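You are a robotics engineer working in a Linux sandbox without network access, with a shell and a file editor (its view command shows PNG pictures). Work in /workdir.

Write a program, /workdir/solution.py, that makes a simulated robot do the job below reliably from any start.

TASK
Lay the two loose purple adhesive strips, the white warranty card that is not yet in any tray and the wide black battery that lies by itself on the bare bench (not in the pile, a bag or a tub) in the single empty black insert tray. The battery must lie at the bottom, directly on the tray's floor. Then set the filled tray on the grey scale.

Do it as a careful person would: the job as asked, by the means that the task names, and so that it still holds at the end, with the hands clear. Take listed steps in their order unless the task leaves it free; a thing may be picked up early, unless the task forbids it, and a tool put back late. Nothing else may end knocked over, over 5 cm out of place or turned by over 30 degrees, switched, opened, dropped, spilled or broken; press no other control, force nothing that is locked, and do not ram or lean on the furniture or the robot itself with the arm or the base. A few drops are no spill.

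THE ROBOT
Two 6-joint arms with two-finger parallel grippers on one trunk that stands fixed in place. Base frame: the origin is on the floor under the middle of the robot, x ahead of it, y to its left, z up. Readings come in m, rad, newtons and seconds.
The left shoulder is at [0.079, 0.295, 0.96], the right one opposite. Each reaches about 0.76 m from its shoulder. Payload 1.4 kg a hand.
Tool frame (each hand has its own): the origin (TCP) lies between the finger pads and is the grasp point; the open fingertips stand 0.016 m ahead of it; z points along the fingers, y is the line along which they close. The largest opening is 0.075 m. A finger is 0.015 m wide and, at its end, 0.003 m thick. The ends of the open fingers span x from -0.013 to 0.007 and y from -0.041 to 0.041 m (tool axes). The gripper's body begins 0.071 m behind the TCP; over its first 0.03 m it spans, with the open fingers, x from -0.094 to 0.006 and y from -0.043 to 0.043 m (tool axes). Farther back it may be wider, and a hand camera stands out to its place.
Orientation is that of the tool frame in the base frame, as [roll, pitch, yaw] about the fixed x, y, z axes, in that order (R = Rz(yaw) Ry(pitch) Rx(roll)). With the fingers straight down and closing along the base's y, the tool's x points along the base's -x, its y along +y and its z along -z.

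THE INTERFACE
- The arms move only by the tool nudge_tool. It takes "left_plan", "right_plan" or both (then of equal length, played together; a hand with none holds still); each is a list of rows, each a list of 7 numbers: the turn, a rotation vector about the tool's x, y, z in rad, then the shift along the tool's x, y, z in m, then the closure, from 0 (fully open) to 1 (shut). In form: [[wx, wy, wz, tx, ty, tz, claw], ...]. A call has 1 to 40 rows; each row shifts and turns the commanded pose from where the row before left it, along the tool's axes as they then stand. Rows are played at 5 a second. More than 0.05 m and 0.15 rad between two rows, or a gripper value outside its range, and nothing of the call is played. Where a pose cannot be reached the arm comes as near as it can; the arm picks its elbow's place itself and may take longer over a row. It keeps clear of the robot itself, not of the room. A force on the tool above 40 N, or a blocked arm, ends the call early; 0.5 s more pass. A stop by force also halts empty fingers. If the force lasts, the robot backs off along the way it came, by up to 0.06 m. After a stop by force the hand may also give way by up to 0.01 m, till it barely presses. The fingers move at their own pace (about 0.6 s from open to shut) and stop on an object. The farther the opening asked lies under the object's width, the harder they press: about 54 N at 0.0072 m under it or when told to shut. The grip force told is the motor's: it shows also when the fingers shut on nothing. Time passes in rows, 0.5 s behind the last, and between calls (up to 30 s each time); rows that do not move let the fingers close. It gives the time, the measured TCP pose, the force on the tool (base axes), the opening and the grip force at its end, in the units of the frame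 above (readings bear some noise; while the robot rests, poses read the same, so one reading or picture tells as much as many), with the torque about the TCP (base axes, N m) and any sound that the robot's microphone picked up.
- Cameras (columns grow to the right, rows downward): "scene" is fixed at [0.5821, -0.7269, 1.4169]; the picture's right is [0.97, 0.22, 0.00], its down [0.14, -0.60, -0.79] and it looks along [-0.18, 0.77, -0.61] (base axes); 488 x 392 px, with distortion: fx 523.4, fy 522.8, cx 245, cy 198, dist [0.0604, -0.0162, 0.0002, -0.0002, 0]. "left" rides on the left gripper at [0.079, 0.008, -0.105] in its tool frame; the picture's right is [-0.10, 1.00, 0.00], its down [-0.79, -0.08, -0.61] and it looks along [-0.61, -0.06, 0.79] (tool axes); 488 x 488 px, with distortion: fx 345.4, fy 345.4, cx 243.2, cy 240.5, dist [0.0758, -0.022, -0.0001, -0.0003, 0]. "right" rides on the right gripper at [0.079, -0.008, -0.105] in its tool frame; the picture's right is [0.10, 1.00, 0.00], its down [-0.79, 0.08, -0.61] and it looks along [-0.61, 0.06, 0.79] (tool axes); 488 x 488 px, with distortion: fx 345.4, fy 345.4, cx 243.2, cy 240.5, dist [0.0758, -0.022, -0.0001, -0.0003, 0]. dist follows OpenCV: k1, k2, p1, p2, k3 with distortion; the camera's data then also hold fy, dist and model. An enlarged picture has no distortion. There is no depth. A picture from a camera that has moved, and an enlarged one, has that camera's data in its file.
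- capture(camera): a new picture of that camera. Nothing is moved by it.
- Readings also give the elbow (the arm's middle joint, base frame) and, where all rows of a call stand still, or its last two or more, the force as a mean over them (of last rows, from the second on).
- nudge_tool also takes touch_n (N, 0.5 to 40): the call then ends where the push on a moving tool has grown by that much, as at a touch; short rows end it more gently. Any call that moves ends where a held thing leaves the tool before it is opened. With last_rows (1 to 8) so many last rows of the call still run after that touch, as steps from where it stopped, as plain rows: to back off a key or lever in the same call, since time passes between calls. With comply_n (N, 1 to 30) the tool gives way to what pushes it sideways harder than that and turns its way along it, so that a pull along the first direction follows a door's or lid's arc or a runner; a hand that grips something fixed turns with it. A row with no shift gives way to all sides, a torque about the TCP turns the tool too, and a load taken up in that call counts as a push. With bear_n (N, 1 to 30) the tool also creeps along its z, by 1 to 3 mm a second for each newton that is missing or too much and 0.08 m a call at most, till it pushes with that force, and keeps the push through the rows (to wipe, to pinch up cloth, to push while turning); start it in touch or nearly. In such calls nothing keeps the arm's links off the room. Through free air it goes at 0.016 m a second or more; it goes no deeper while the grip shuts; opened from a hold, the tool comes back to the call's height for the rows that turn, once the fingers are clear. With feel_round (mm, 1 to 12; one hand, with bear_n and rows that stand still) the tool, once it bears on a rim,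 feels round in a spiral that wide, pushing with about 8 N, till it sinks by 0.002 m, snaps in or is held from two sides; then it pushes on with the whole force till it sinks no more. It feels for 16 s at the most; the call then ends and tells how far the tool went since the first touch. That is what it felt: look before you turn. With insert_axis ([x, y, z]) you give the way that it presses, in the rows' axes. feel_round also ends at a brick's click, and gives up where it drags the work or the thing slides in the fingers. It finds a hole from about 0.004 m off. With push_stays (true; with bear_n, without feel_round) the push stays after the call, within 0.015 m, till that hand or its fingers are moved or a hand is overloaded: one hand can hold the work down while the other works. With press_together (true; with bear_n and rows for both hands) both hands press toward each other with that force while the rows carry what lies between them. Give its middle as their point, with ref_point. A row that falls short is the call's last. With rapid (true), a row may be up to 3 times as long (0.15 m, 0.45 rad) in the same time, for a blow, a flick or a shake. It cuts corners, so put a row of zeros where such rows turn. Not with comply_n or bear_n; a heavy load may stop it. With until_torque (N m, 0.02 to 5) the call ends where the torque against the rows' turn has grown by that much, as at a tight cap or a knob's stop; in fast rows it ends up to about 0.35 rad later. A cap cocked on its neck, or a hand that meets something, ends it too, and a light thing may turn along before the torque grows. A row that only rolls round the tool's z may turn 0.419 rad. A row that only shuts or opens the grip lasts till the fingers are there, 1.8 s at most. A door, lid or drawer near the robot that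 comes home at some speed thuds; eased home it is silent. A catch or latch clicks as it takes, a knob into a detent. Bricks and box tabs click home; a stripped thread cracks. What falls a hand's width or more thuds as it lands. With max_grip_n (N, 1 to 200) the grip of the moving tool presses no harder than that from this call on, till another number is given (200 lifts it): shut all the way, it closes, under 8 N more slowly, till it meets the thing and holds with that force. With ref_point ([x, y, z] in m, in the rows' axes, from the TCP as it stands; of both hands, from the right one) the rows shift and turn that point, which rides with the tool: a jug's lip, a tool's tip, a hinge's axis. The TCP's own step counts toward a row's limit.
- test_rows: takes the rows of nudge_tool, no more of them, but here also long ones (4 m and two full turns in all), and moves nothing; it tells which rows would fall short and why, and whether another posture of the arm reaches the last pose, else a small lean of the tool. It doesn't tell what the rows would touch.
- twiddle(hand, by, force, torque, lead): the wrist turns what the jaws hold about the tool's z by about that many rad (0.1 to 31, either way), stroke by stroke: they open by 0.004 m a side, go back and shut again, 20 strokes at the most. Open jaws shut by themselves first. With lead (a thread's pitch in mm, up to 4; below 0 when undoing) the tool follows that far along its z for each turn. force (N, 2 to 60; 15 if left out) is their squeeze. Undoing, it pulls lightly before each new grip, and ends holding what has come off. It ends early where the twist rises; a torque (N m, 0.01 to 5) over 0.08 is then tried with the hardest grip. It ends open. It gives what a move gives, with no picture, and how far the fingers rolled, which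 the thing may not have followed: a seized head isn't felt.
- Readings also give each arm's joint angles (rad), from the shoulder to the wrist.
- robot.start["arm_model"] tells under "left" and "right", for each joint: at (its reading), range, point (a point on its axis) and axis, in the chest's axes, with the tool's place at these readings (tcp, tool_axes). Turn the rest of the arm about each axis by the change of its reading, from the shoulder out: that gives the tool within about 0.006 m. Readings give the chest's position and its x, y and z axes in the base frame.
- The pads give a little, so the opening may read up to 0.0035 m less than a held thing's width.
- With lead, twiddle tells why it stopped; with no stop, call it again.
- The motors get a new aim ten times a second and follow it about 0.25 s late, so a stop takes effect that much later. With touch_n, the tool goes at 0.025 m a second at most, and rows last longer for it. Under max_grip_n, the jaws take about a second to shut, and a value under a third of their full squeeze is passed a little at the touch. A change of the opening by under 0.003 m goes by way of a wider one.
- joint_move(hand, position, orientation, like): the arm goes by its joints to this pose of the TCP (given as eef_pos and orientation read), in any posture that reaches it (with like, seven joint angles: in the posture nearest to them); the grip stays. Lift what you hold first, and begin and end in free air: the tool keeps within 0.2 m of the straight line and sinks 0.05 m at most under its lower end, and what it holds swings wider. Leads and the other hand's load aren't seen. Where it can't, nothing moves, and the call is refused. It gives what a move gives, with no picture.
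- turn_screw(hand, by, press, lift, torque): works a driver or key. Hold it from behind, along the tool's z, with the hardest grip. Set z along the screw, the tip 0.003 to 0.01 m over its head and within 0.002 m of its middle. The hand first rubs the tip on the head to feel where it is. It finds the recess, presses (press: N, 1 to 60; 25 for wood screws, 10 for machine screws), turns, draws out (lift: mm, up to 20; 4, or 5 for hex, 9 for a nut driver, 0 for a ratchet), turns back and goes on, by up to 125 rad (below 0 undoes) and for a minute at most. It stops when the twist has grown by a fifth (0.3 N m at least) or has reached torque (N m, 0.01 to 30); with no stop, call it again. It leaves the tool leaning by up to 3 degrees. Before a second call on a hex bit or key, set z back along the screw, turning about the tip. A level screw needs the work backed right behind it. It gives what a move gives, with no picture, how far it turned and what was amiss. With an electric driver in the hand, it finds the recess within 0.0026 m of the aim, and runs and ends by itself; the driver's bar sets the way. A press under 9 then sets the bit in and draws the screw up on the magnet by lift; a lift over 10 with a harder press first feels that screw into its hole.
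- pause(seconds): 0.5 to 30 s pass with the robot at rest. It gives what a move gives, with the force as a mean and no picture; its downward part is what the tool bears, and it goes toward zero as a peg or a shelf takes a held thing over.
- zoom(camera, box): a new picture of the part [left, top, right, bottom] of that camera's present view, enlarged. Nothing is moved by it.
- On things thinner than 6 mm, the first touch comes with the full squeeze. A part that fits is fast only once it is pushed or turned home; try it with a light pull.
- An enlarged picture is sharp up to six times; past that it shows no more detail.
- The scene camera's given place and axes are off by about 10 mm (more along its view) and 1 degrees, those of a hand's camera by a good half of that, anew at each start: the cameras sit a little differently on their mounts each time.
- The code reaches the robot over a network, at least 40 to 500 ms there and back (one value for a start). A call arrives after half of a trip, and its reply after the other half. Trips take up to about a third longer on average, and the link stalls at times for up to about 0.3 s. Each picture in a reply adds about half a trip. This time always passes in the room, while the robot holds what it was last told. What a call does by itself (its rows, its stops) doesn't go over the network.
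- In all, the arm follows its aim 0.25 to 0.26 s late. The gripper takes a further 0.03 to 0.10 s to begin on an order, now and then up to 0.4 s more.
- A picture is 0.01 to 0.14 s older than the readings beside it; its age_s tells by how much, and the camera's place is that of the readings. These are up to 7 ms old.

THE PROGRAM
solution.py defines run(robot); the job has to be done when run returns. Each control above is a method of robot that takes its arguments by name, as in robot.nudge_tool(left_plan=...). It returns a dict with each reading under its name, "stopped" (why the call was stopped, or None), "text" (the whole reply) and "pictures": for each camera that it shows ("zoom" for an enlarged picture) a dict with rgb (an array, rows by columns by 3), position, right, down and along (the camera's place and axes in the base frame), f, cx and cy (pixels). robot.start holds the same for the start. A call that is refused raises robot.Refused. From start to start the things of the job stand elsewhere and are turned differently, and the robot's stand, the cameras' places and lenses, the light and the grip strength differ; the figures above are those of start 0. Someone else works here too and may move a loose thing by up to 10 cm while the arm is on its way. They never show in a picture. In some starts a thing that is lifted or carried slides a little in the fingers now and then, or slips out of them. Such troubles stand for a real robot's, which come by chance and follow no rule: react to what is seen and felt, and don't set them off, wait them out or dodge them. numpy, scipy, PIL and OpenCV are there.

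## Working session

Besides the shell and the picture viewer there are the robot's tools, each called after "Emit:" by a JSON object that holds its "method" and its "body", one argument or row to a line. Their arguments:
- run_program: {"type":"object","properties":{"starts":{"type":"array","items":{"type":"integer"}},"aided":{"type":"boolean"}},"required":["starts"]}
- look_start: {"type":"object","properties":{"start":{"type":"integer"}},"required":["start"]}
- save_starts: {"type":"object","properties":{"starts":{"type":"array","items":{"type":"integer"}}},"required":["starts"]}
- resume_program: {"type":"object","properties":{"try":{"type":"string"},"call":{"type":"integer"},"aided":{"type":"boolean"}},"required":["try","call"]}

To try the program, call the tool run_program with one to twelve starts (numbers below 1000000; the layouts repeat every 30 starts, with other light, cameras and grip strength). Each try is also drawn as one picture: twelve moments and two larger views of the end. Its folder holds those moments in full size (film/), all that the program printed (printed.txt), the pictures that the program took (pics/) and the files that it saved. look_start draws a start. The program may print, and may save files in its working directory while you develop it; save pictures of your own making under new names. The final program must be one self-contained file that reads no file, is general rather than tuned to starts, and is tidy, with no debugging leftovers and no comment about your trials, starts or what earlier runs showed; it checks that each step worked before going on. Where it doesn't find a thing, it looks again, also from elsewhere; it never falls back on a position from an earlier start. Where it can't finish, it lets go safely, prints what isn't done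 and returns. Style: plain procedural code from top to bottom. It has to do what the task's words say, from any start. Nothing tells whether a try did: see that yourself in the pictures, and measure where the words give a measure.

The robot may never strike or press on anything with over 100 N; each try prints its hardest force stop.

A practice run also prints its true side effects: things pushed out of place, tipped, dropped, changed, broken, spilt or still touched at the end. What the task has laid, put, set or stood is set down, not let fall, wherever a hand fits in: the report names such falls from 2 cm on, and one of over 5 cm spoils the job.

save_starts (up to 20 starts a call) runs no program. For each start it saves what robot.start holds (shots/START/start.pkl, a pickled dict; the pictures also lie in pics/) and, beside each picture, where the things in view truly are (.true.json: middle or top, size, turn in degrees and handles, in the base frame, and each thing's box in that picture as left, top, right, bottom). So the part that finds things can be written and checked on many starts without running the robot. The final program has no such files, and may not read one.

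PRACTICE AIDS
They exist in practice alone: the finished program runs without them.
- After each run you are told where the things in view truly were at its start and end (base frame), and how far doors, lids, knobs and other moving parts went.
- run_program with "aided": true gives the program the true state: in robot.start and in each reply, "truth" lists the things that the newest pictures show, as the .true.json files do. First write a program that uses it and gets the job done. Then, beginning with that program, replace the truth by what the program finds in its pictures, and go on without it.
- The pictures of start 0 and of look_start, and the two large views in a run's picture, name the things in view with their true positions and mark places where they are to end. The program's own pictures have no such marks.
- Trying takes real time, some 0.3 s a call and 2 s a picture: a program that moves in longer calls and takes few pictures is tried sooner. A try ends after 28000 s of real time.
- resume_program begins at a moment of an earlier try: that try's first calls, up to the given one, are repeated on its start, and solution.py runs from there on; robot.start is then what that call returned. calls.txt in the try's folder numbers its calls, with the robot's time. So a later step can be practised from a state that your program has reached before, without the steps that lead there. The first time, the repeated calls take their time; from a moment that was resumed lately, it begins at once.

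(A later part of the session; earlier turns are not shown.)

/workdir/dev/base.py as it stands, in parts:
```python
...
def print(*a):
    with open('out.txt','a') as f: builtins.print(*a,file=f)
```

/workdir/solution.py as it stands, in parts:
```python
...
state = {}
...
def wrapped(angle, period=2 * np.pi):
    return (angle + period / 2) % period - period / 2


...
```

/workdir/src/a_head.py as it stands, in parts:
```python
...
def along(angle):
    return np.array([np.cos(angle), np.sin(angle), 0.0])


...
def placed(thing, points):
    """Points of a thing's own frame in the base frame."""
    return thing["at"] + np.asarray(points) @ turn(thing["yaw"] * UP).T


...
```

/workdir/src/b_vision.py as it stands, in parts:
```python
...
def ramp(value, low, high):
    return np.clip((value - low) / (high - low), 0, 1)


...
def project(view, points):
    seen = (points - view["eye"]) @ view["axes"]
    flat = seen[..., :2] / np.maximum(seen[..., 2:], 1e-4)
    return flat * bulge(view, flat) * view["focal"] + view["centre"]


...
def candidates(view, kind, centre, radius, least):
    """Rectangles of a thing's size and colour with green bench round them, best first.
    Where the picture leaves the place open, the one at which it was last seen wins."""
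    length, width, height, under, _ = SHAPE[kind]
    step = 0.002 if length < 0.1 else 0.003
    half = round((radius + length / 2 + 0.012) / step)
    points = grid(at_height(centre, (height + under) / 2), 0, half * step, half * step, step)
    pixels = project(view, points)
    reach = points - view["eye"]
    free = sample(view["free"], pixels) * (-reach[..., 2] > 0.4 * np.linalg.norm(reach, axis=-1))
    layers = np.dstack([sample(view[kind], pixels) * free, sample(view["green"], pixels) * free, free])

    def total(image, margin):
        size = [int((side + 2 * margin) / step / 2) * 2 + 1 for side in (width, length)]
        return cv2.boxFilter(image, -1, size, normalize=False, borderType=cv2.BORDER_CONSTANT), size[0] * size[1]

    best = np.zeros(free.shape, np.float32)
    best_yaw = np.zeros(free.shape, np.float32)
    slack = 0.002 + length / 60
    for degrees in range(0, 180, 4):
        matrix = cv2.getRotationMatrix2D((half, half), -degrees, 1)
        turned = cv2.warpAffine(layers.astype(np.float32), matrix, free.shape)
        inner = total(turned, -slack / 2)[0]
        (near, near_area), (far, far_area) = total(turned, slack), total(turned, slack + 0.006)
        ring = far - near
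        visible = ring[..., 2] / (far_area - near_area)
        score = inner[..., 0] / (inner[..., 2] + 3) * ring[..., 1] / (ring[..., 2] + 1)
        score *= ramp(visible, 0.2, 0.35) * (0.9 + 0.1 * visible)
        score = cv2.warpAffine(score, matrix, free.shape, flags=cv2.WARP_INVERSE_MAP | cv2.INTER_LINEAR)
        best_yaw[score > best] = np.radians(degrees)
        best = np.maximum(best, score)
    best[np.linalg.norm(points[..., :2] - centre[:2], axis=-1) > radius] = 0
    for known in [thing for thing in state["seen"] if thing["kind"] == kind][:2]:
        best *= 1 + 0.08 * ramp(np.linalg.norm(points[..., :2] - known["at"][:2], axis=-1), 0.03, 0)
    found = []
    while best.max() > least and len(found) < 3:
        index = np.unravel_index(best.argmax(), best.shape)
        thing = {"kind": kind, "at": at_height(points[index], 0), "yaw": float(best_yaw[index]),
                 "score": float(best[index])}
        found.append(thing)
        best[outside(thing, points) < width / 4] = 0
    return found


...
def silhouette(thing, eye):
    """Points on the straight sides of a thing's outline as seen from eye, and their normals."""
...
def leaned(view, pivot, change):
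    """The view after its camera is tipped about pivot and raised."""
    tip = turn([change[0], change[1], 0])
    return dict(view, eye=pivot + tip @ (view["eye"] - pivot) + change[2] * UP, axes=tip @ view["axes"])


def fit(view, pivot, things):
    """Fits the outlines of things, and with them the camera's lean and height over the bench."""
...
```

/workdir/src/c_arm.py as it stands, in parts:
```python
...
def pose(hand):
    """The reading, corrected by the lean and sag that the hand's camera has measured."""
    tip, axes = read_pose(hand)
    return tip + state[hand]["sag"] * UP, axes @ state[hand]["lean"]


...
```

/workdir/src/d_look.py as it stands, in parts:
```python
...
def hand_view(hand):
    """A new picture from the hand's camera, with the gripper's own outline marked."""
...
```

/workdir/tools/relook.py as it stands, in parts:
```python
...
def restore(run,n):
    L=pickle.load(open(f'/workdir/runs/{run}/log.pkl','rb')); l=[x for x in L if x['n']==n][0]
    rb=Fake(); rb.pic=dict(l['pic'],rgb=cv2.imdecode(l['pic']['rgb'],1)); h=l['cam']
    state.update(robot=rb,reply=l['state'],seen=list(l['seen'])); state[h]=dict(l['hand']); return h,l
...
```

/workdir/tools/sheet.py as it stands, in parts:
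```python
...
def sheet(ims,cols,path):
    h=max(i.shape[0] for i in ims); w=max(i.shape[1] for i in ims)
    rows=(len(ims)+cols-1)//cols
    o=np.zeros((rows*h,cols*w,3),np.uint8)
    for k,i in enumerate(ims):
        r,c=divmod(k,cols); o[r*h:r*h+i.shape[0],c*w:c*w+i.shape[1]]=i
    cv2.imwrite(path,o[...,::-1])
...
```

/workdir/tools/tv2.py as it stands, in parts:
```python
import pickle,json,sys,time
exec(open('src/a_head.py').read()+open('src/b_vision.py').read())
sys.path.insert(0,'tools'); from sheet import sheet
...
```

```bash
cd /workdir && cat src/e_fill.py dev/x1.py src/z_dev.py tools/relook.py tools/pics.py; ls runs tools dev
```

```text
# ---------------------------------------------------------------- filling the tray

def grasp_line(thing):
    """The heading, up to a half turn, at which the fingers close across a thing."""
    return thing["yaw"] + (np.pi / 2 if thing["kind"] == "strip" else 0)


def toward(heading, line):
    """The direction of a line that is nearer to heading."""
    return heading + wrapped(line - heading, np.pi)


def headings_at(hand, thing, tilt):
    first = toward(bearing(hand, thing["at"]), grasp_line(thing))
    return [heading for heading in (first, first + np.pi) if reachable(hand, thing["at"], heading, tilt)]


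def least_tilt(hand, thing, tray):
    """The least lean of the fingers with which the hand reaches both a thing and the tray."""
    for tilt in np.radians(np.arange(20 if thing["kind"] == "strip" else 8, 44, 2)):
        if headings_at(hand, thing, tilt) and headings_at(hand, tray, tilt):
            return tilt
    return None


def sight_again(hand, thing, view=None):
    """The same thing as the hand's camera sees it now, or None if it is no longer there."""
    remember(thing)
    view, things = look(hand, view)
    near = [other for other in things if same(thing, other)]
    return view, min(near, key=lambda other: np.linalg.norm(other["at"] - thing["at"]), default=None)


def holds(hand, view, kind):
    if kind == "battery":
        return abs(reading(hand, "opening") - 0.055) < 0.004 and reading(hand, "grasp_force") > 15
    tip, axes = pose(hand)
    arch = grid(tip + 0.012 * UP, heading_of(hand, tip, axes), 0.008, 0.008, 0.002)
    return sample(view[kind], project(view, arch)).mean() > 0.5


def let_go(hand, opening):
    grip(hand, opening, 0.003)
    state[hand]["holding"] = None
    rise(hand, 0.045)


def pick(hand, thing, tilt):
    """Stands the fingertips on the bench either side of a thing, closes them on its edges
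    and lifts it. A sheet bows up between them. Tells whether the hand holds it."""
    kind = thing["kind"]
    heading = headings_at(hand, thing, tilt)[0]
    grip(hand, WIDE)
    height = 0.036
    for _ in range(5):
        go(hand, at_height(thing["at"], height), attitude(heading, tilt), height / 6)
        seen = sight_again(hand, thing)[1]
        if seen is None:
            return False
        shift = np.linalg.norm(seen["at"] - thing["at"]) + 0.05 * abs(wrapped(grasp_line(seen) - heading, np.pi))
        thing, heading = seen, toward(heading, grasp_line(seen))
        if height < 0.02 and shift < 0.006:
            break
        if shift < 0.015:
            height = 0.014
    else:
        return False
    if not go(hand, at_height(thing["at"], 0.003), attitude(heading, tilt), 0.003, 0.008):
        return False
    press_evenly(hand, 6 if kind == "battery" else 9, heading)
    grip(hand, PINCH[kind], 0.006)
    ease_off(hand)
    state[hand]["holding"] = kind
    forget(thing)
    go(hand, at_height(thing["at"], CARRY), attitude(heading, tilt), 0.008, 0.01)
    return holds(hand, hand_view(hand), kind)


def line_up(hand, tilt, ahead):
    """Brings a full hand low over the tray, by way of a place from which its near end shows.
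    Gives the heading there, or None if the hand has lost what it held."""
    for _ in range(3):
        headings = headings_at(hand, state["tray"], tilt)
        if not headings:
            raise Unfinished("the tray is out of reach")
        heading = headings[0]
        for offset in (-0.04, ahead):
            go(hand, at_height(state["tray"]["at"] + offset * along(heading), CARRY), attitude(heading, tilt), 0.005)
            view = hand_view(hand)
            if not holds(hand, view, state[hand]["holding"]):
                return None
            seen = sight_again(hand, state["tray"], view)[1]
            if seen is None:
                state["tray"] = find_tray(hand)[1]
                break
            shift = np.linalg.norm(seen["at"] - state["tray"]["at"])
            state["tray"], heading = seen, toward(heading, seen["yaw"])
        else:
            if shift < 0.01:
                return heading
    raise Unfinished("the hand cannot be lined up with the tray")


def lay(hand, tilt, ahead):
    """Lets what the hand holds go just over what lies in the tray, so that the fingertips
    drag nothing. Tells whether it was still held then."""
    kind = state[hand]["holding"]
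    heading = line_up(hand, tilt, ahead)
    if heading is None:
        return False
    spot = state["tray"]["at"] + ahead * along(heading)
    go(hand, at_height(spot, 0.018), attitude(heading, tilt), 0.002, 0.008)
    go(hand, at_height(spot, 0.005 if kind == "battery" else 0.009), attitude(heading, tilt), 0.0025, 0.005)
    if kind == "battery":
        touch_down(hand, 4)
    held = holds(hand, hand_view(hand), kind)
    let_go(hand, RELEASE[kind])
    return held


def find_tray(hand):
    view, tray = find(hand, "tray")
    if tray is None:
        raise Unfinished("the tray is not to be seen")
    return view, tray


def load(hand, kind, ahead):
    for _ in range(5):
        thing = find(hand, kind)[1]
        if thing is None:
            raise Unfinished(f"no loose {kind} is to be seen")
        tilt = least_tilt(hand, thing, state["tray"])
        if tilt is None:
            raise Unfinished(f"the {kind} is out of reach")
        if pick(hand, thing, tilt) and lay(hand, tilt, ahead):
            state["tray"] = sight_again(hand, state["tray"])[1] or state["tray"]
            return
        let_go(hand, WIDE)
    raise Unfinished(f"the {kind} does not stay in the hand")


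def park(hand):
    rise(hand, 0.1, 0.03)
    side = 1 if hand == "left" else -1
    go(hand, at_height([0.28, 0.4 * side], 0.2), attitude(0, 0.1), 0.03, 0.04)


def begin(robot):
    state.clear()
    state.update(robot=robot, reply=robot.start, seen=[])
    for hand in ("left", "right"):
        state[hand] = {"mount": None, "lean": np.eye(3), "sag": 0.0, "opening": WIDE, "holding": None}


def fill():
    park("right")
    get_ready("left")
    state["tray"] = find_tray("left")[1]
    for kind, ahead in (("battery", 0), ("card", 0), ("strip", -0.017), ("strip", 0.017)):
        load("left", kind, ahead)
    park("left")


def run(robot):
    begin(robot)
    fill()
    get_ready("right")
    find("right","scale")
    find("right","tray")
# ================= development wrapper
import builtins, pickle, time, traceback
np.set_printoptions(precision=1, suppress=True, linewidth=200)
LOG=[]; DEV={'n':0,'truth':{}, 'depth':0}
NAME={'insert tray':'tray','check scale':'scale','wide battery':'battery','warranty card':'card','adhesive strip':'strip'}
def log(*a):
    with open('out.txt','a') as f: builtins.print(f"[{DEV['n']}]"+' '*DEV['depth'],*a,file=f)
def fmt(x):
    if isinstance(x,dict) and 'kind' in x: return f"<{x['kind']} {x['at'][0]:.3f},{x['at'][1]:.3f} y{np.degrees(x['yaw']):.0f} s{x.get('score',0):.2f} m{x.get('match',0):.2f} v{x.get('shown',0):.1f}>"
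    if isinstance(x,dict): return 'view' if 'rgb' in x else '{'+' '.join(f'{k}={fmt(v)}' for k,v in x.items())+'}'
    if isinstance(x,(list,tuple)): return '('+' '.join(fmt(y) for y in x)+')'
    if isinstance(x,np.ndarray): return 'R' if x.ndim>1 else '['+','.join(f'{v:.3f}' for v in x)+']'
    if isinstance(x,float): return f'{x:.3f}'
    return str(x)
def truth_now():
    out=[]
    for t in DEV.get('last',[]):
        k=NAME.get(t['name'])
        if k and k!='scale': out.append(f"{k[:4]}{t['centre']}"+(f" y{t['yaw']:.0f} t{t['tilt']}" if 'tilt' in t else f" top{t['top_z']}"))
    return ' '.join(out)
class Spy:
    def __init__(s,r): s.r=r; s.start=r.start
    def __getattr__(s,name):
        def call(**kw):
            out=getattr(s.r,name)(**kw); DEV['n']+=1
            if out.get('truth'): DEV['last']=out['truth']
            if out.get('stopped'): log('STOPPED',out['stopped'][:110])
            if name=='capture':
                h=kw['camera']; p=dict(out['pictures'][h]); p['rgb']=cv2.imencode('.png',p['rgb'])[1]
                LOG.append(dict(n=DEV['n'],cam=h,pic=p,state={k:v for k,v in state['reply'].items() if k not in('pictures','text','truth','arm_model')},truth=out.get('truth'),hand=dict(state.get(h,{})),seen=list(state['seen'])))
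            return out
        return call
def hs(h):
    tip,ax=pose(h); return f"tip={fmt(tip-BENCH*UP)} Fz={pressure(h):.1f} w={float(reading(h,'opening')):.4f}"
def trace(name,before=False,after=None):
    if name not in globals(): return
    f=globals()[name]
    def g(*a,**k):
        if before: log('>',name,fmt(a)); DEV['depth']+=1
        try: r=f(*a,**k)
        finally:
            if before: DEV['depth']-=1
        extra=after(a,r) if after else ''
        if extra is not None: log('<',name,'' if before else fmt([x for x in a if not isinstance(x,dict)]),'=',fmt(r),extra)
        return r
    globals()[name]=g
for n in('find',): trace(n,True)
for n in('pick','lay','load','take_tray','carry_tray','set_down','weigh','push_in'): trace(n,True,lambda a,r:'\n        TRUTH '+truth_now())
trace('look',after=lambda a,r:f"lean={np.degrees(Rotation.from_matrix(state[a[0]]['lean']).as_rotvec())} sag={state[a[0]]['sag']*1000:.1f} h={(pose(a[0])[0][2]-BENCH)*1000:.0f}")
trace('go',after=lambda a,r:None if r else 'MISS '+hs(a[0]))
for n in('press_evenly','touch_down','holds'): trace(n,after=lambda a,r:hs(a[0]))
trace('learn_mount',after=lambda a,r:fmt(state[a[0]]['mount']))
for n in('plan_carry','contains','least_tilt','plans'): trace(n)
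_run=run
def run(robot):
    t0=time.process_time()
    try: _run(Spy(robot))
    except Exception: log(traceback.format_exc()[-900:]); builtins.print('EXC')
    finally: log('END cpu',round(time.process_time()-t0),truth_now()); pickle.dump(LOG,open('log.pkl','wb'))
import pickle,sys
exec(open('/workdir/solution.py').read().split('# ================= development')[0])
sys.path.insert(0,'/workdir/tools'); from sheet import sheet
np.set_printoptions(precision=3,suppress=True,linewidth=200)
class Fake:
    def capture(self,camera): return {'pictures':{camera:self.pic}}
def restore(run,n):
    L=pickle.load(open(f'/workdir/runs/{run}/log.pkl','rb')); l=[x for x in L if x['n']==n][0]
    rb=Fake(); rb.pic=dict(l['pic'],rgb=cv2.imdecode(l['pic']['rgb'],1)); h=l['cam']
    state.update(robot=rb,reply=l['state'],seen=list(l['seen'])); state[h]=dict(l['hand']); return h,l
if __name__=='__main__':
    ims=[]
    for n in sys.argv[2:]:
        h,l=restore(sys.argv[1],int(n)); v=hand_view(h); tip,_=pose(h)
        im=(v['rgb']*(0.6+0.7*v['free'][...,None])).clip(0,255).astype(np.uint8)
        for kind in SHAPE:
            for c in candidates(v,kind,tip,0.08+tip[2]-BENCH+SHAPE[kind][0]/2,LEAST[kind]-0.2):
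                if kind=='scale': c=face_button(v,c)
                ch,(f,)=fit(v,tip,[c]); print(n,kind,c['at'][:2],round(np.degrees(c['yaw'])),round(c['score'],2),'fit',np.degrees(ch[:2]),round(ch[2]*1000,1),round(f['match'],2),round(f['shown'],2),f.get('button',''))
                if c['score']>LEAST[kind]:
                    for p in project(leaned(v,tip,ch),placed(f,silhouette(f,v['eye'])[0])): cv2.circle(im,tuple(int(x) for x in p.clip(-99,999)),1,(255,0,0),-1)
        ims.append(im)
    sheet(ims,min(3,len(ims)),'/workdir/view/m.png')
import sys,pickle,cv2,numpy as np
sys.path.insert(0,'/workdir/tools'); from sheet import sheet
L=pickle.load(open(f'/workdir/runs/{sys.argv[1]}/log.pkl','rb')); a,b=int(sys.argv[2]),int(sys.argv[3]); sc=float(sys.argv[4]) if len(sys.argv)>4 else 0.6
ims=[]
for l in L:
    if a<=l['n']<=b:
        im=cv2.resize(cv2.imdecode(l['pic']['rgb'],1),None,fx=sc,fy=sc,interpolation=cv2.INTER_AREA); cv2.putText(im,f"{l['n']} {l['cam']}",(4,14),0,0.5,(255,255,0),1); ims.append(im)
sheet(ims,min(len(ims),int(1500/(488*sc))),'/workdir/view/m.png'); print(len(ims))
dev:
aid.py
base.py
e1.py
e2.py
e3.py
e4.py
vis0.py
x1.py

runs:
002_start1
004_start0
005_start24
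005_start6
006_start6
007_start6
008_start27
009_start27
010_start27
011_start7
012_start7
013_start5
013_start7
014_start5
014_start7
015_start5
015_start7

tools:
cal1.py
col.py
kin.py
list.py
mont.py
pics.py
relook.py
sheet.py
stiff.py
traydim.py
tv1.py
tv2.py
tv3.py
```

```bash
cd /workdir && cat runs/015_start7/out.txt | cut -c1-260 | head -80; python tools/relook.py 015_start7 36 41
```

```text
[6] < learn_mount (left (view view)) = None None
[11] < learn_mount (left (view view view view)) = None ([0.073,0.006,-0.117] R)
[11] > find (left tray)
[13]  < look (left) = (view (<card 0.459,0.183 y46 s0.97 m1.00 v0.6> <tray 0.328,0.107 y131 s0.96 m0.89 v0.7> <battery 0.438,-0.038 y130 s0.92 m0.96 v0.7> <strip 0.537,0.094 y46 s0.91 m0.97 v0.7>)) lean=[ 0. -1.  0.] sag=2.5 h=149
[13] < find  = (view <tray 0.328,0.107 y131 s0.96 m0.89 v0.7>) 
[13] > load (left battery 0)
[13]  > find (left battery)
[15]   < look (left) = (view (<battery 0.448,-0.031 y131 s0.96 m0.99 v1.0> <strip 0.549,0.102 y44 s0.94 m1.00 v0.5> <scale 0.559,-0.205 y367 s0.80 m1.00 v0.8>)) lean=[-0.2  0.3  0. ] sag=6.1 h=161
[15]  < find  = (view <battery 0.448,-0.031 y131 s0.96 m0.99 v1.0>) 
[15]  < least_tilt (left) = 0.209 
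[15]  > pick (left <battery 0.448,-0.031 y131 s0.96 m0.99 v1.0> 0.209)
[19]   < look (left None) = (view (<battery 0.453,-0.027 y131 s1.00 m0.95 v1.0>)) lean=[ 0.1 -1.6 -0. ] sag=1.8 h=31
[22]   < look (left None) = (view (<battery 0.452,-0.027 y131 s1.03 m0.95 v1.0>)) lean=[-0.2 -1.3  0. ] sag=1.8 h=12
[29]   < press_evenly (left 6 -0.853) = None tip=[0.454,-0.027,0.003] Fz=6.0 w=0.0750
[34]   < holds (left battery) = True tip=[0.451,-0.026,0.028] Fz=-2.1 w=0.0551
[34]  < pick  = True 
        TRUTH batt[0.444, -0.018, 0.786] y-44 t1 stri[0.499, 0.145, 0.76] top0.76 card[0.453, 0.198, 0.76] top0.76 tray[0.325, 0.113, 0.767] y-45 t0
[34]  > lay (left 0.209 0)
[36]   < holds (left battery) = True tip=[0.303,0.135,0.029] Fz=-1.0 w=0.0551
[36]   < look (left) = (view ()) lean=[-0.2 -1.3  0. ] sag=1.8 h=29
[36]   > find (left tray)
[39]    < look (left) = (view (<tray 0.318,0.116 y131 s1.00 m0.92 v0.5>)) lean=[-0.7  0.5  0. ] sag=2.4 h=156
[39]   < find  = (view <tray 0.318,0.116 y131 s1.00 m0.92 v0.5>) 
[41]   < holds (left battery) = True tip=[0.295,0.146,0.032] Fz=0.6 w=0.0551
[41]   < look (left) = (view ()) lean=[-0.7  0.5  0. ] sag=2.4 h=32
[41]   > find (left tray)
[45]    < look (left) = (view (<tray 0.319,0.116 y131 s1.00 m0.92 v0.5>)) lean=[-0.6  0.2  0. ] sag=2.4 h=154
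[45]   < find  = (view <tray 0.319,0.116 y131 s1.00 m0.92 v0.5>) 
[48]   < holds (left battery) = True tip=[0.292,0.146,0.029] Fz=1.7 w=0.0551
[48]   < look (left) = (view ()) lean=[-0.6  0.2  0. ] sag=2.4 h=29
[48]   > find (left tray)
[52]    < look (left) = (view (<tray 0.318,0.117 y131 s1.01 m0.91 v0.5>)) lean=[-0.6  0.4  0. ] sag=1.8 h=155
[52]   < find  = (view <tray 0.318,0.117 y131 s1.01 m0.91 v0.5>) 
[52] Traceback (most recent call last):
  File "solution.py", line 859, in run
    try: _run(Spy(robot))
         ~~~~^^^^^^^^^^^^
  File "solution.py", line 799, in run
    fill()
    ~~~~^^
  File "solution.py", line 793, in fill
    load("left", kind, ahead)
    ~~~~^^^^^^^^^^^^^^^^^^^^^
  File "solution.py", line 842, in g
    try: r=f(*a,**k)
           ~^^^^^^^^
  File "solution.py", line 768, in load
    if pick(hand, thing, tilt) and lay(hand, tilt, ahead):
                                   ~~~^^^^^^^^^^^^^^^^^^^
  File "solution.py", line 842, in g
    try: r=f(*a,**k)
           ~^^^^^^^^
  File "solution.py", line 740, in lay
    heading = line_up(hand, tilt, ahead)
  File "solution.py", line 733, in line_up
    raise Unfinished("the hand cannot be lined up with the tray")
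<run_path>.Unfinished: the hand cannot be lined up with the tray

[52] END cpu 8 batt[0.339, 0.215, 0.916] y-12 t9 stri[0.499, 0.145, 0.76] top0.76 stri[0.534, 0.117, 0.76] top0.76 card[0.453, 0.198, 0.76] top0.76 tray[0.325, 0.113, 0.767] y-45 t0
36 tray [0.369 0.057] 40 0.88 fit [-0.602 -0.497] 2.5 0.48 0.25 
36 tray [0.297 0.141] 128 0.68 fit [1.949 1.663] -1.0 0.44 0.48 
36 battery [0.281 0.123] 128 0.84 fit [1.797 0.221] 0.3 0.86 0.49 
36 battery [0.387 0.037] 40 0.82 fit [ 0.345 -0.519] 0.4 0.86 0.37 
36 battery [0.317 0.153] 132 0.75 fit [0.156 1.117] 0.1 0.88 0.45 
36 card [0.431 0.203] 140 0.51 fit [-0.138  0.102] -0.6 0.53 0.22 
41 tray [0.361 0.065] 40 0.89 fit [-0.651 -0.472] 2.5 0.56 0.25 
41 battery [0.279 0.124] 128 0.92 fit [-0.174 -0.022] -0.0 0.91 0.43 
41 battery [0.315 0.154] 132 0.86 fit [0.017 1.045] 0.1 0.86 0.28 
41 battery [0.377 0.042] 40 0.81 fit [-0.282  0.042] 0.5 0.96 0.33 
41 card [0.437 0.188] 156 0.48 fit [-0.199  0.95 ] -3.9 0.76 0.31 
```

View /workdir/start0/pics/000_scene.png

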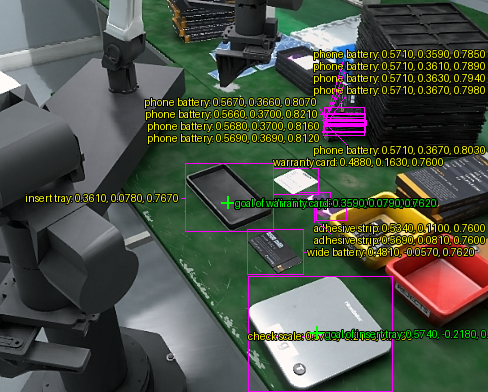

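View /workdir/view/m.png

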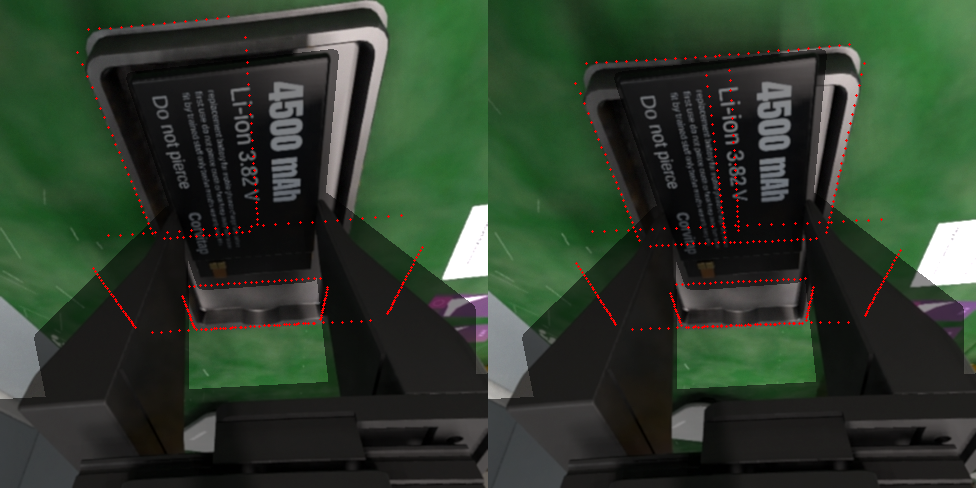

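```bash
cd /workdir && python - <<'E'
import re
s=open('src/b_vision.py').read()
old=s[s.index('    best = np.zeros(free.shape, np.float32)\n'):s.index('    found = []\n')]
new='''    known = [(thing["yaw"], ramp(np.linalg.norm(points[..., :2] - thing["at"][:2], axis=-1), 0.035, 0))
             for thing in state["seen"] if thing["kind"] == kind][:3]
    best = np.zeros(free.shape, np.float32)
    best_yaw = np.zeros(free.shape, np.float32)
    slack = 0.002 + length / 60
    for degrees in range(0, 180, 4):
        matrix = cv2.getRotationMatrix2D((half, half), -degrees, 1)
        turned = cv2.warpAffine(layers.astype(np.float32), matrix, free.shape)
        inner = total(turned, -slack / 2)[0]
        (near, near_area), (far, far_area) = total(turned, slack), total(turned, slack + 0.006)
        ring = far - near
        both = np.dstack([inner[..., 0] / (inner[..., 2] + 3) * ring[..., 1] / (ring[..., 2] + 1),
                          ring[..., 2] / (far_area - near_area)])
        score, visible = cv2.split(cv2.warpAffine(both, matrix, free.shape, flags=cv2.WARP_INVERSE_MAP | cv2.INTER_LINEAR))
        expected = np.zeros(free.shape)
        for yaw, nearness in known:
            if abs(wrapped(np.radians(degrees) - yaw, np.pi)) < 0.2:
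                expected = np.maximum(expected, nearness)
        score *= ramp(visible + 0.25 * (expected > 0), 0.4, 0.55) * (0.9 + 0.1 * visible) * (1 + 0.1 * expected)
        best_yaw[score > best] = np.radians(degrees)
        best = np.maximum(best, score)
    best[np.linalg.norm(points[..., :2] - centre[:2], axis=-1) > radius] = 0
'''
s=s.replace(old,new)
s=s.replace('''    Where the picture leaves the place open, the one at which it was last seen wins."""''','''    Less of it need be in view where it lies as it was last seen."""''')
open('src/b_vision.py','w').write(s)
E
cat > build.sh <<'E'
#!/bin/bash
# usage: build.sh [dev file]
cd /workdir
if [ -n "$1" ]; then cat src/[a-f]_*.py $1 src/z_dev.py > solution.py; else cat src/[a-g]_*.py src/z_dev.py > solution.py; fi
python -m py_compile solution.py
E
chmod +x build.sh; ./build.sh dev/x1.py; python tools/relook.py 015_start7 36 41 48; cat tools/list.py; python tools/list.py 0 30 | cut -c1-200
```

```text
36 tray [0.342 0.09 ] 132 0.86 fit [0.814 0.801] -0.6 0.6 0.7 
36 battery [0.285 0.155] 40 0.75 fit [1.579 1.014] -7.1 0.81 0.7 
36 battery [0.391 0.031] 48 0.56 fit [ 0.222 -0.934] 1.7 0.82 0.37 
41 tray [0.334 0.101] 132 0.9 fit [0.063 0.358] -0.9 0.63 0.68 
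41 battery [0.283 0.156] 40 0.82 fit [0.21  1.089] -7.5 0.74 0.61 
41 battery [0.321 0.022] 0 0.56 fit [-2.584  2.102] 0.4 0.56 0.33 
41 battery [0.385 0.036] 24 0.55 fit [-0.351 -0.816] 2.0 0.8 0.39 
41 card [0.435 0.16 ] 36 0.55 fit [0.115 0.179] -1.0 0.53 0.28 
48 tray [0.334 0.098] 132 0.9 fit [-0.812  0.207] -0.8 0.95 0.44 
48 battery [0.284 0.154] 40 0.81 fit [0.987 0.841] -7.6 0.79 0.45 
48 battery [0.382 0.038] 40 0.56 fit [-0.185 -0.344] 1.0 0.81 0.47 
import json,numpy as np,pickle,sys
other=set()
for s in range(int(sys.argv[1]),int(sys.argv[2])):
    T={}
    for c in ['scene','left','right']:
        for t in json.load(open(f'/workdir/shots/{s}/pics/000_{c}.true.json'))['things']:
            k=(t['name'],tuple(t.get('centre',t.get('top',[0]))))
            T.setdefault(k,(t,[]))[1].append(c[0])
    out=[]
    for (n,c),(t,cs) in sorted(T.items()):
        if n in('phone battery','insert'): continue
        if 'own_corners' in t:
            o=np.array(t['own_corners']); e1=o[1]-o[0]; e2=o[2]-o[1]
            out.append(f"{n.split()[-1]} {c[0]:.3f},{c[1]:.3f} {np.linalg.norm(e1)*1000:.0f}x{np.linalg.norm(e2)*1000:.0f} y{np.degrees(np.arctan2(e2[1],e2[0])):.0f}")
        elif 'size' in t and 'yaw' in t: out.append(f"{n.split()[-1]} {c[0]:.3f},{c[1]:.3f} {[int(round(1000*x)) for x in t['size']]} y{t['yaw']:.0f} z{t['foot_top_z'][0]}")
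        else: other.add(json.dumps(t))
    d=pickle.load(open(f'/workdir/shots/{s}/start.pkl','rb'))
    print(s,' | '.join(out), d['pictures']['scene']['position'])
for o in list(other)[:10]: print(o)
0 strip 0.534,0.110 31x56 y40 | strip 0.569,0.081 30x57 y49 | scale 0.574,-0.218 [160, 170, 18] y-52 z0.76 | tray 0.361,0.078 [187, 100, 14] y-45 z0.76 | card 0.488,0.163 65x73 y50 | battery 0.481,-0.
1 strip 0.534,0.110 31x56 y40 | strip 0.569,0.081 30x57 y49 | scale 0.552,-0.223 [160, 170, 18] y38 z0.76 | tray 0.361,0.078 [187, 100, 14] y-45 z0.76 | card 0.488,0.163 65x73 y50 | battery 0.481,-0.0
2 strip 0.498,0.145 30x56 y39 | strip 0.534,0.117 30x56 y49 | scale 0.583,-0.254 [160, 170, 18] y-61 z0.76 | tray 0.325,0.113 [187, 100, 14] y-45 z0.76 | card 0.452,0.198 64x72 y50 | battery 0.445,-0.
3 strip 0.569,0.074 30x55 y39 | strip 0.605,0.046 30x55 y49 | scale 0.599,-0.251 [160, 170, 18] y-43 z0.76 | tray 0.396,0.042 [187, 100, 14] y-45 z0.76 | tub 0.697,-0.025 [125, 150, 50] y-45 z0.76 | c
4 strip 0.569,0.145 30x55 y39 | strip 0.605,0.117 30x56 y49 | scale 0.593,-0.206 [160, 170, 18] y138 z0.76 | tray 0.396,0.113 [187, 100, 14] y-45 z0.76 | card 0.523,0.198 64x72 y50 | battery 0.516,-0.
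5 strip 0.534,0.110 31x56 y40 | strip 0.569,0.081 30x57 y49 | scale 0.616,-0.255 [160, 170, 18] y90 z0.76 | tray 0.361,0.078 [187, 100, 14] y-45 z0.76 | tub 0.661,0.011 [125, 150, 50] y-45 z0.76 | bat
6 strip 0.498,0.145 30x56 y39 | strip 0.534,0.117 30x56 y49 | scale 0.542,-0.191 [160, 170, 18] y23 z0.76 | tray 0.325,0.113 [187, 100, 14] y-45 z0.76 | card 0.452,0.198 64x72 y50 | battery 0.445,-0.0
7 strip 0.499,0.145 30x56 y39 | strip 0.534,0.117 30x56 y49 | scale 0.569,-0.184 [160, 170, 18] y101 z0.76 | tray 0.325,0.113 [187, 100, 14] y-45 z0.76 | card 0.453,0.198 64x72 y50 | battery 0.445,-0.
8 strip 0.534,0.110 30x55 y39 | strip 0.569,0.082 29x56 y49 | scale 0.617,-0.271 [160, 170, 18] y-13 z0.76 | tray 0.361,0.078 [187, 100, 14] y-45 z0.76 | card 0.488,0.163 64x72 y50 | battery 0.481,-0.
9 strip 0.534,0.110 30x55 y39 | strip 0.569,0.082 29x56 y49 | scale 0.591,-0.261 [160, 170, 18] y-130 z0.76 | tray 0.361,0.078 [187, 100, 14] y-45 z0.76 | card 0.488,0.163 64x72 y50 | battery 0.481,-0
10 strip 0.534,0.110 30x55 y39 | strip 0.569,0.082 29x56 y49 | scale 0.612,-0.254 [160, 170, 18] y-111 z0.76 | tray 0.361,0.078 [187, 100, 14] y-45 z0.76 | battery 0.564,0.416 [58, 38, 5] y-67 z0.791 
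11 strip 0.569,0.074 30x55 y39 | strip 0.605,0.046 30x55 y49 | scale 0.651,-0.332 [160, 170, 18] y78 z0.76 | tray 0.396,0.042 [187, 100, 14] y-45 z0.76 | tub 0.697,-0.025 [125, 150, 50] y-45 z0.76 | b
12 strip 0.534,0.181 30x57 y39 | strip 0.569,0.152 30x57 y49 | scale 0.583,-0.173 [160, 170, 18] y76 z0.76 | tray 0.361,0.149 [187, 100, 14] y-45 z0.76 | card 0.488,0.234 65x72 y51 | battery 0.481,0.0
13 strip 0.498,0.145 30x56 y39 | strip 0.534,0.117 30x56 y49 | scale 0.634,-0.225 [160, 170, 18] y-132 z0.76 | tray 0.325,0.113 [187, 100, 14] y-45 z0.76 | card 0.452,0.198 64x72 y50 | battery 0.445,-
14 strip 0.569,0.074 30x55 y39 | strip 0.605,0.046 30x56 y50 | scale 0.687,-0.343 [160, 170, 18] y121 z0.76 | tray 0.396,0.043 [187, 100, 14] y-45 z0.76 | card 0.523,0.127 64x72 y51 | battery 0.516,-0
15 strip 0.499,0.145 30x56 y39 | strip 0.534,0.117 30x56 y49 | scale 0.593,-0.281 [160, 170, 18] y64 z0.76 | tray 0.325,0.113 [187, 100, 14] y-45 z0.76 | card 0.453,0.198 64x72 y50 | battery 0.445,-0.
16 strip 0.534,0.110 30x55 y39 | strip 0.569,0.082 29x56 y49 | scale 0.660,-0.303 [160, 170, 18] y-55 z0.76 | tray 0.361,0.078 [187, 100, 14] y-45 z0.76 | card 0.488,0.163 64x72 y50 | battery 0.481,-0
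17 strip 0.534,0.110 31x56 y40 | strip 0.569,0.081 30x57 y49 | scale 0.610,-0.285 [160, 170, 18] y-104 z0.76 | tray 0.361,0.078 [187, 100, 14] y-45 z0.76 | tub 0.661,0.011 [125, 150, 50] y-45 z0.76 | 
18 strip 0.534,0.110 31x56 y40 | strip 0.569,0.081 30x57 y49 | scale 0.653,-0.274 [160, 170, 18] y34 z0.76 | tray 0.361,0.078 [187, 100, 14] y-45 z0.76 | tub 0.661,0.011 [125, 150, 50] y-45 z0.76 | ca
19 strip 0.534,0.181 30x57 y39 | strip 0.569,0.152 30x57 y49 | scale 0.631,-0.195 [160, 170, 18] y100 z0.76 | tray 0.361,0.149 [187, 100, 14] y-45 z0.76 | card 0.488,0.234 65x72 y51 | battery 0.481,0.
20 strip 0.534,0.110 31x56 y40 | strip 0.569,0.081 30x57 y49 | scale 0.610,-0.258 [160, 170, 18] y-162 z0.76 | tray 0.361,0.078 [187, 100, 14] y-45 z0.76 | tub 0.661,0.011 [125, 150, 50] y-45 z0.76 | 
21 strip 0.569,0.074 30x55 y39 | strip 0.605,0.046 30x56 y50 | scale 0.656,-0.274 [160, 170, 18] y116 z0.76 | tray 0.396,0.043 [187, 100, 14] y-45 z0.76 | card 0.523,0.127 64x72 y51 | battery 0.516,-0
22 strip 0.569,0.074 30x55 y39 | strip 0.605,0.046 30x55 y49 | scale 0.637,-0.316 [160, 170, 18] y-121 z0.76 | tray 0.396,0.042 [187, 100, 14] y-45 z0.76 | card 0.523,0.127 64x72 y50 | battery 0.516,-
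23 strip 0.498,0.145 30x56 y39 | strip 0.534,0.117 30x56 y49 | scale 0.605,-0.189 [160, 170, 18] y134 z0.76 | tray 0.325,0.113 [187, 100, 14] y-45 z0.76 | tub 0.626,0.046 [125, 150, 50] y-45 z0.76 | c
24 strip 0.534,0.110 31x56 y40 | strip 0.569,0.081 30x57 y49 | scale 0.580,-0.266 [160, 170, 18] y-132 z0.76 | tray 0.361,0.078 [187, 100, 14] y-45 z0.76 | card 0.488,0.163 65x73 y50 | battery 0.481,-
25 strip 0.569,0.074 30x55 y39 | strip 0.605,0.046 30x55 y49 | scale 0.645,-0.279 [160, 170, 18] y136 z0.76 | tray 0.396,0.042 [187, 100, 14] y-45 z0.76 | card 0.523,0.127 64x72 y50 | battery 0.516,-0
26 strip 0.534,0.110 31x56 y40 | strip 0.569,0.081 30x57 y49 | scale 0.642,-0.320 [160, 170, 18] y-52 z0.76 | tray 0.361,0.078 [187, 100, 14] y-45 z0.76 | card 0.488,0.163 65x73 y50 | battery 0.481,-0
27 strip 0.605,0.110 30x56 y39 | strip 0.640,0.082 30x56 y49 | scale 0.719,-0.276 [160, 170, 18] y-150 z0.76 | tray 0.431,0.078 [187, 100, 14] y-45 z0.76 | card 0.559,0.163 64x72 y50 | battery 0.552,-
28 strip 0.534,0.110 30x55 y39 | strip 0.569,0.082 29x56 y49 | scale 0.600,-0.222 [160, 170, 18] y-17 z0.76 | tray 0.361,0.078 [187, 100, 14] y-45 z0.76 | card 0.488,0.163 64x72 y50 | battery 0.481,-0
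29 strip 0.569,0.145 30x55 y39 | strip 0.605,0.117 30x56 y49 | scale 0.668,-0.234 [160, 170, 18] y-145 z0.76 | tray 0.396,0.113 [187, 100, 14] y-45 z0.76 | card 0.523,0.198 64x72 y50 | battery 0.516,-
{"name": "check scale tare button", "centre": [0.594, -0.332, 0.779], "handles": [[0.594, -0.332, 0.781]], "moves": "slides", "axis": [0.0, 0.0, -1.0], "now": -0.0, "shut_open": [0.0, 0.002], "box": [
{"name": "check scale tare button", "centre": [0.723, -0.294, 0.779], "handles": [[0.723, -0.294, 0.781]], "moves": "slides", "axis": [0.0, 0.0, -1.0], "now": -0.0, "shut_open": [0.0, 0.002], "box": [
{"name": "check scale tare button", "centre": [0.537, -0.32, 0.779], "handles": [[0.537, -0.32, 0.781]], "moves": "slides", "axis": [0.0, 0.0, -1.0], "now": -0.0, "shut_open": [0.0, 0.002], "box": [19
{"name": "check scale tare button", "centre": [0.614, -0.109, 0.779], "handles": [[0.614, -0.109, 0.781]], "moves": "slides", "axis": [0.0, 0.0, -1.0], "now": -0.0, "shut_open": [0.0, 0.002], "box": [
{"name": "check scale tare button", "centre": [0.643, -0.249, 0.779], "handles": [[0.643, -0.249, 0.781]], "moves": "slides", "axis": [0.0, 0.0, -1.0], "now": -0.0, "shut_open": [0.0, 0.002], "box": [
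{"name": "check scale tare button", "centre": [0.499, -0.262, 0.779], "handles": [[0.499, -0.262, 0.781]], "moves": "slides", "axis": [0.0, 0.0, -1.0], "now": -0.0, "shut_open": [0.0, 0.002], "box": [
{"name": "check scale tare button", "centre": [0.557, -0.328, 0.779], "handles": [[0.557, -0.328, 0.781]], "moves": "slides", "axis": [0.0, 0.0, -1.0], "now": -0.0, "shut_open": [0.0, 0.002], "box": [
{"name": "check scale tare button", "centre": [0.542, -0.214, 0.779], "handles": [[0.542, -0.214, 0.781]], "moves": "slides", "axis": [0.0, 0.0, -1.0], "now": -0.0, "shut_open": [0.0, 0.002], "box": [
{"name": "check scale tare button", "centre": [0.59, -0.212, 0.779], "handles": [[0.59, -0.212, 0.781]], "moves": "slides", "axis": [0.0, 0.0, -1.0], "now": -0.0, "shut_open": [0.0, 0.002], "box": [14
{"name": "check scale tare button", "centre": [0.554, -0.33, 0.779], "handles": [[0.554, -0.33, 0.781]], "moves": "slides", "axis": [0.0, 0.0, -1.0], "now": -0.0, "shut_open": [0.0, 0.002], "box": [18
```

```bash
cd /workdir && cat > /tmp/t.py <<'E'
import sys; sys.path.insert(0,'/workdir/tools')
from relook import *
ims=[]
for n in (36,41,48):
    h,l=restore('015_start7',n); v=hand_view(h); tip,ax=pose(h)
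    print(n,'tip',tip,'eye',v['eye'],[ (t['name'],t['centre']) for t in l['truth'] if t['name'] in('wide battery','insert tray')])
    t=[t for t in state['seen'] if t['kind']=='tray'][0]; print(t)
    best=None
    for d in np.arange(-0.03,0.031,0.01):
        c=dict(t,at=t['at']+d*along(t['yaw']))
        ch,(f,)=fit(v,tip,[c]); print('  ',round(d,2),f['at'][:2],round(np.degrees(f['yaw']),1),'fit',np.degrees(ch[:2]),round(ch[2]*1000,1),round(f['match'],2),round(f['shown'],2))
        if best is None or f['match']*f['shown']>best[1]['match']*best[1]['shown']: best=ch,f
    ch,f=best
    im=(v['rgb']*(0.6+0.7*v['free'][...,None])).clip(0,255).astype(np.uint8)
    for p in project(leaned(v,tip,ch),placed(f,silhouette(f,v['eye'])[0])): cv2.circle(im,tuple(int(x) for x in p.clip(-99,999)),1,(255,0,0),-1)
    ims.append(im)
sheet(ims,3,'/workdir/view/m.png')
E
python /tmp/t.py
```

```text
36 tip [0.303 0.135 0.789] eye [0.244 0.211 0.889] [('wide battery', [0.295, 0.142, 0.789]), ('insert tray', [0.325, 0.113, 0.767])]
{'kind': 'tray', 'at': array([0.328, 0.107, 0.76 ]), 'yaw': np.float64(2.2825350553531907), 'score': 0.9605177044868469, 'match': np.float64(0.8918918918918919), 'shown': np.float64(0.74)}
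   -0.03 [0.33  0.104] 130.9 fit [0.323 0.307] -0.3 0.57 0.69
   -0.02 [0.329 0.106] 130.8 fit [0.572 0.638] -0.5 0.61 0.69
   -0.01 [0.327 0.107] 130.6 fit [0.931 0.996] -0.6 0.97 0.68
   0.0 [0.327 0.107] 130.7 fit [0.917 1.018] -0.6 0.97 0.68
   0.01 [0.323 0.112] 130.4 fit [2.028 1.519] -1.0 0.76 0.58
   0.02 [0.324 0.111] 130.6 fit [1.82  1.603] -0.9 0.76 0.58
   0.03 [0.308 0.129] 130.6 fit [1.688 1.444] -0.9 0.42 0.48
41 tip [0.295 0.146 0.792] eye [0.235 0.22  0.892] [('wide battery', [0.288, 0.154, 0.791]), ('insert tray', [0.325, 0.113, 0.767])]
{'kind': 'tray', 'at': array([0.318, 0.116, 0.76 ]), 'yaw': np.float64(2.289762718719527), 'score': 1.0030745267868042, 'match': np.float64(0.9230769230769231), 'shown': np.float64(0.52)}
   -0.03 [0.325 0.106] 130.3 fit [-0.76  -0.486] -0.8 0.96 0.54
   -0.02 [0.325 0.106] 130.4 fit [-0.844 -0.413] -0.9 1.0 0.56
   -0.01 [0.325 0.106] 130.4 fit [-0.852 -0.391] -0.8 0.98 0.54
   0.0 [0.319 0.113] 130.6 fit [0.505 0.777] -1.0 0.61 0.69
   0.01 [0.318 0.115] 130.6 fit [0.859 1.199] -1.0 0.59 0.7
   0.02 [0.304 0.131] 130.5 fit [1.008 0.812] -1.0 0.34 0.5
   0.03 [0.298 0.138] 130.5 fit [0.457 0.351] -1.1 0.35 0.49
48 tip [0.292 0.146 0.789] eye [0.234 0.223 0.889] [('wide battery', [0.285, 0.155, 0.788]), ('insert tray', [0.325, 0.113, 0.767])]
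{'kind': 'tray', 'at': array([0.319, 0.116, 0.76 ]), 'yaw': np.float64(2.285827108228651), 'score': 1.0039533376693726, 'match': np.float64(0.9245283018867925), 'shown': np.float64(0.53)}
   -0.03 [0.325 0.105] 130.4 fit [-0.868  0.239] -0.9 0.98 0.44
   -0.02 [0.325 0.105] 130.4 fit [-0.819  0.19 ] -0.8 0.93 0.44
   -0.01 [0.325 0.105] 130.4 fit [-0.896  0.264] -0.9 0.98 0.44
   0.0 [0.321 0.111] 130.9 fit [-0.198  1.165] -1.2 0.59 0.69
   0.01 [0.319 0.112] 131.2 fit [0.166 1.555] -1.0 0.59 0.69
   0.02 [0.318 0.114] 131.2 fit [0.335 1.672] -1.2 0.56 0.7
   0.03 [0.298 0.138] 130.7 fit [0.666 0.519] -1.0 0.33 0.49
```

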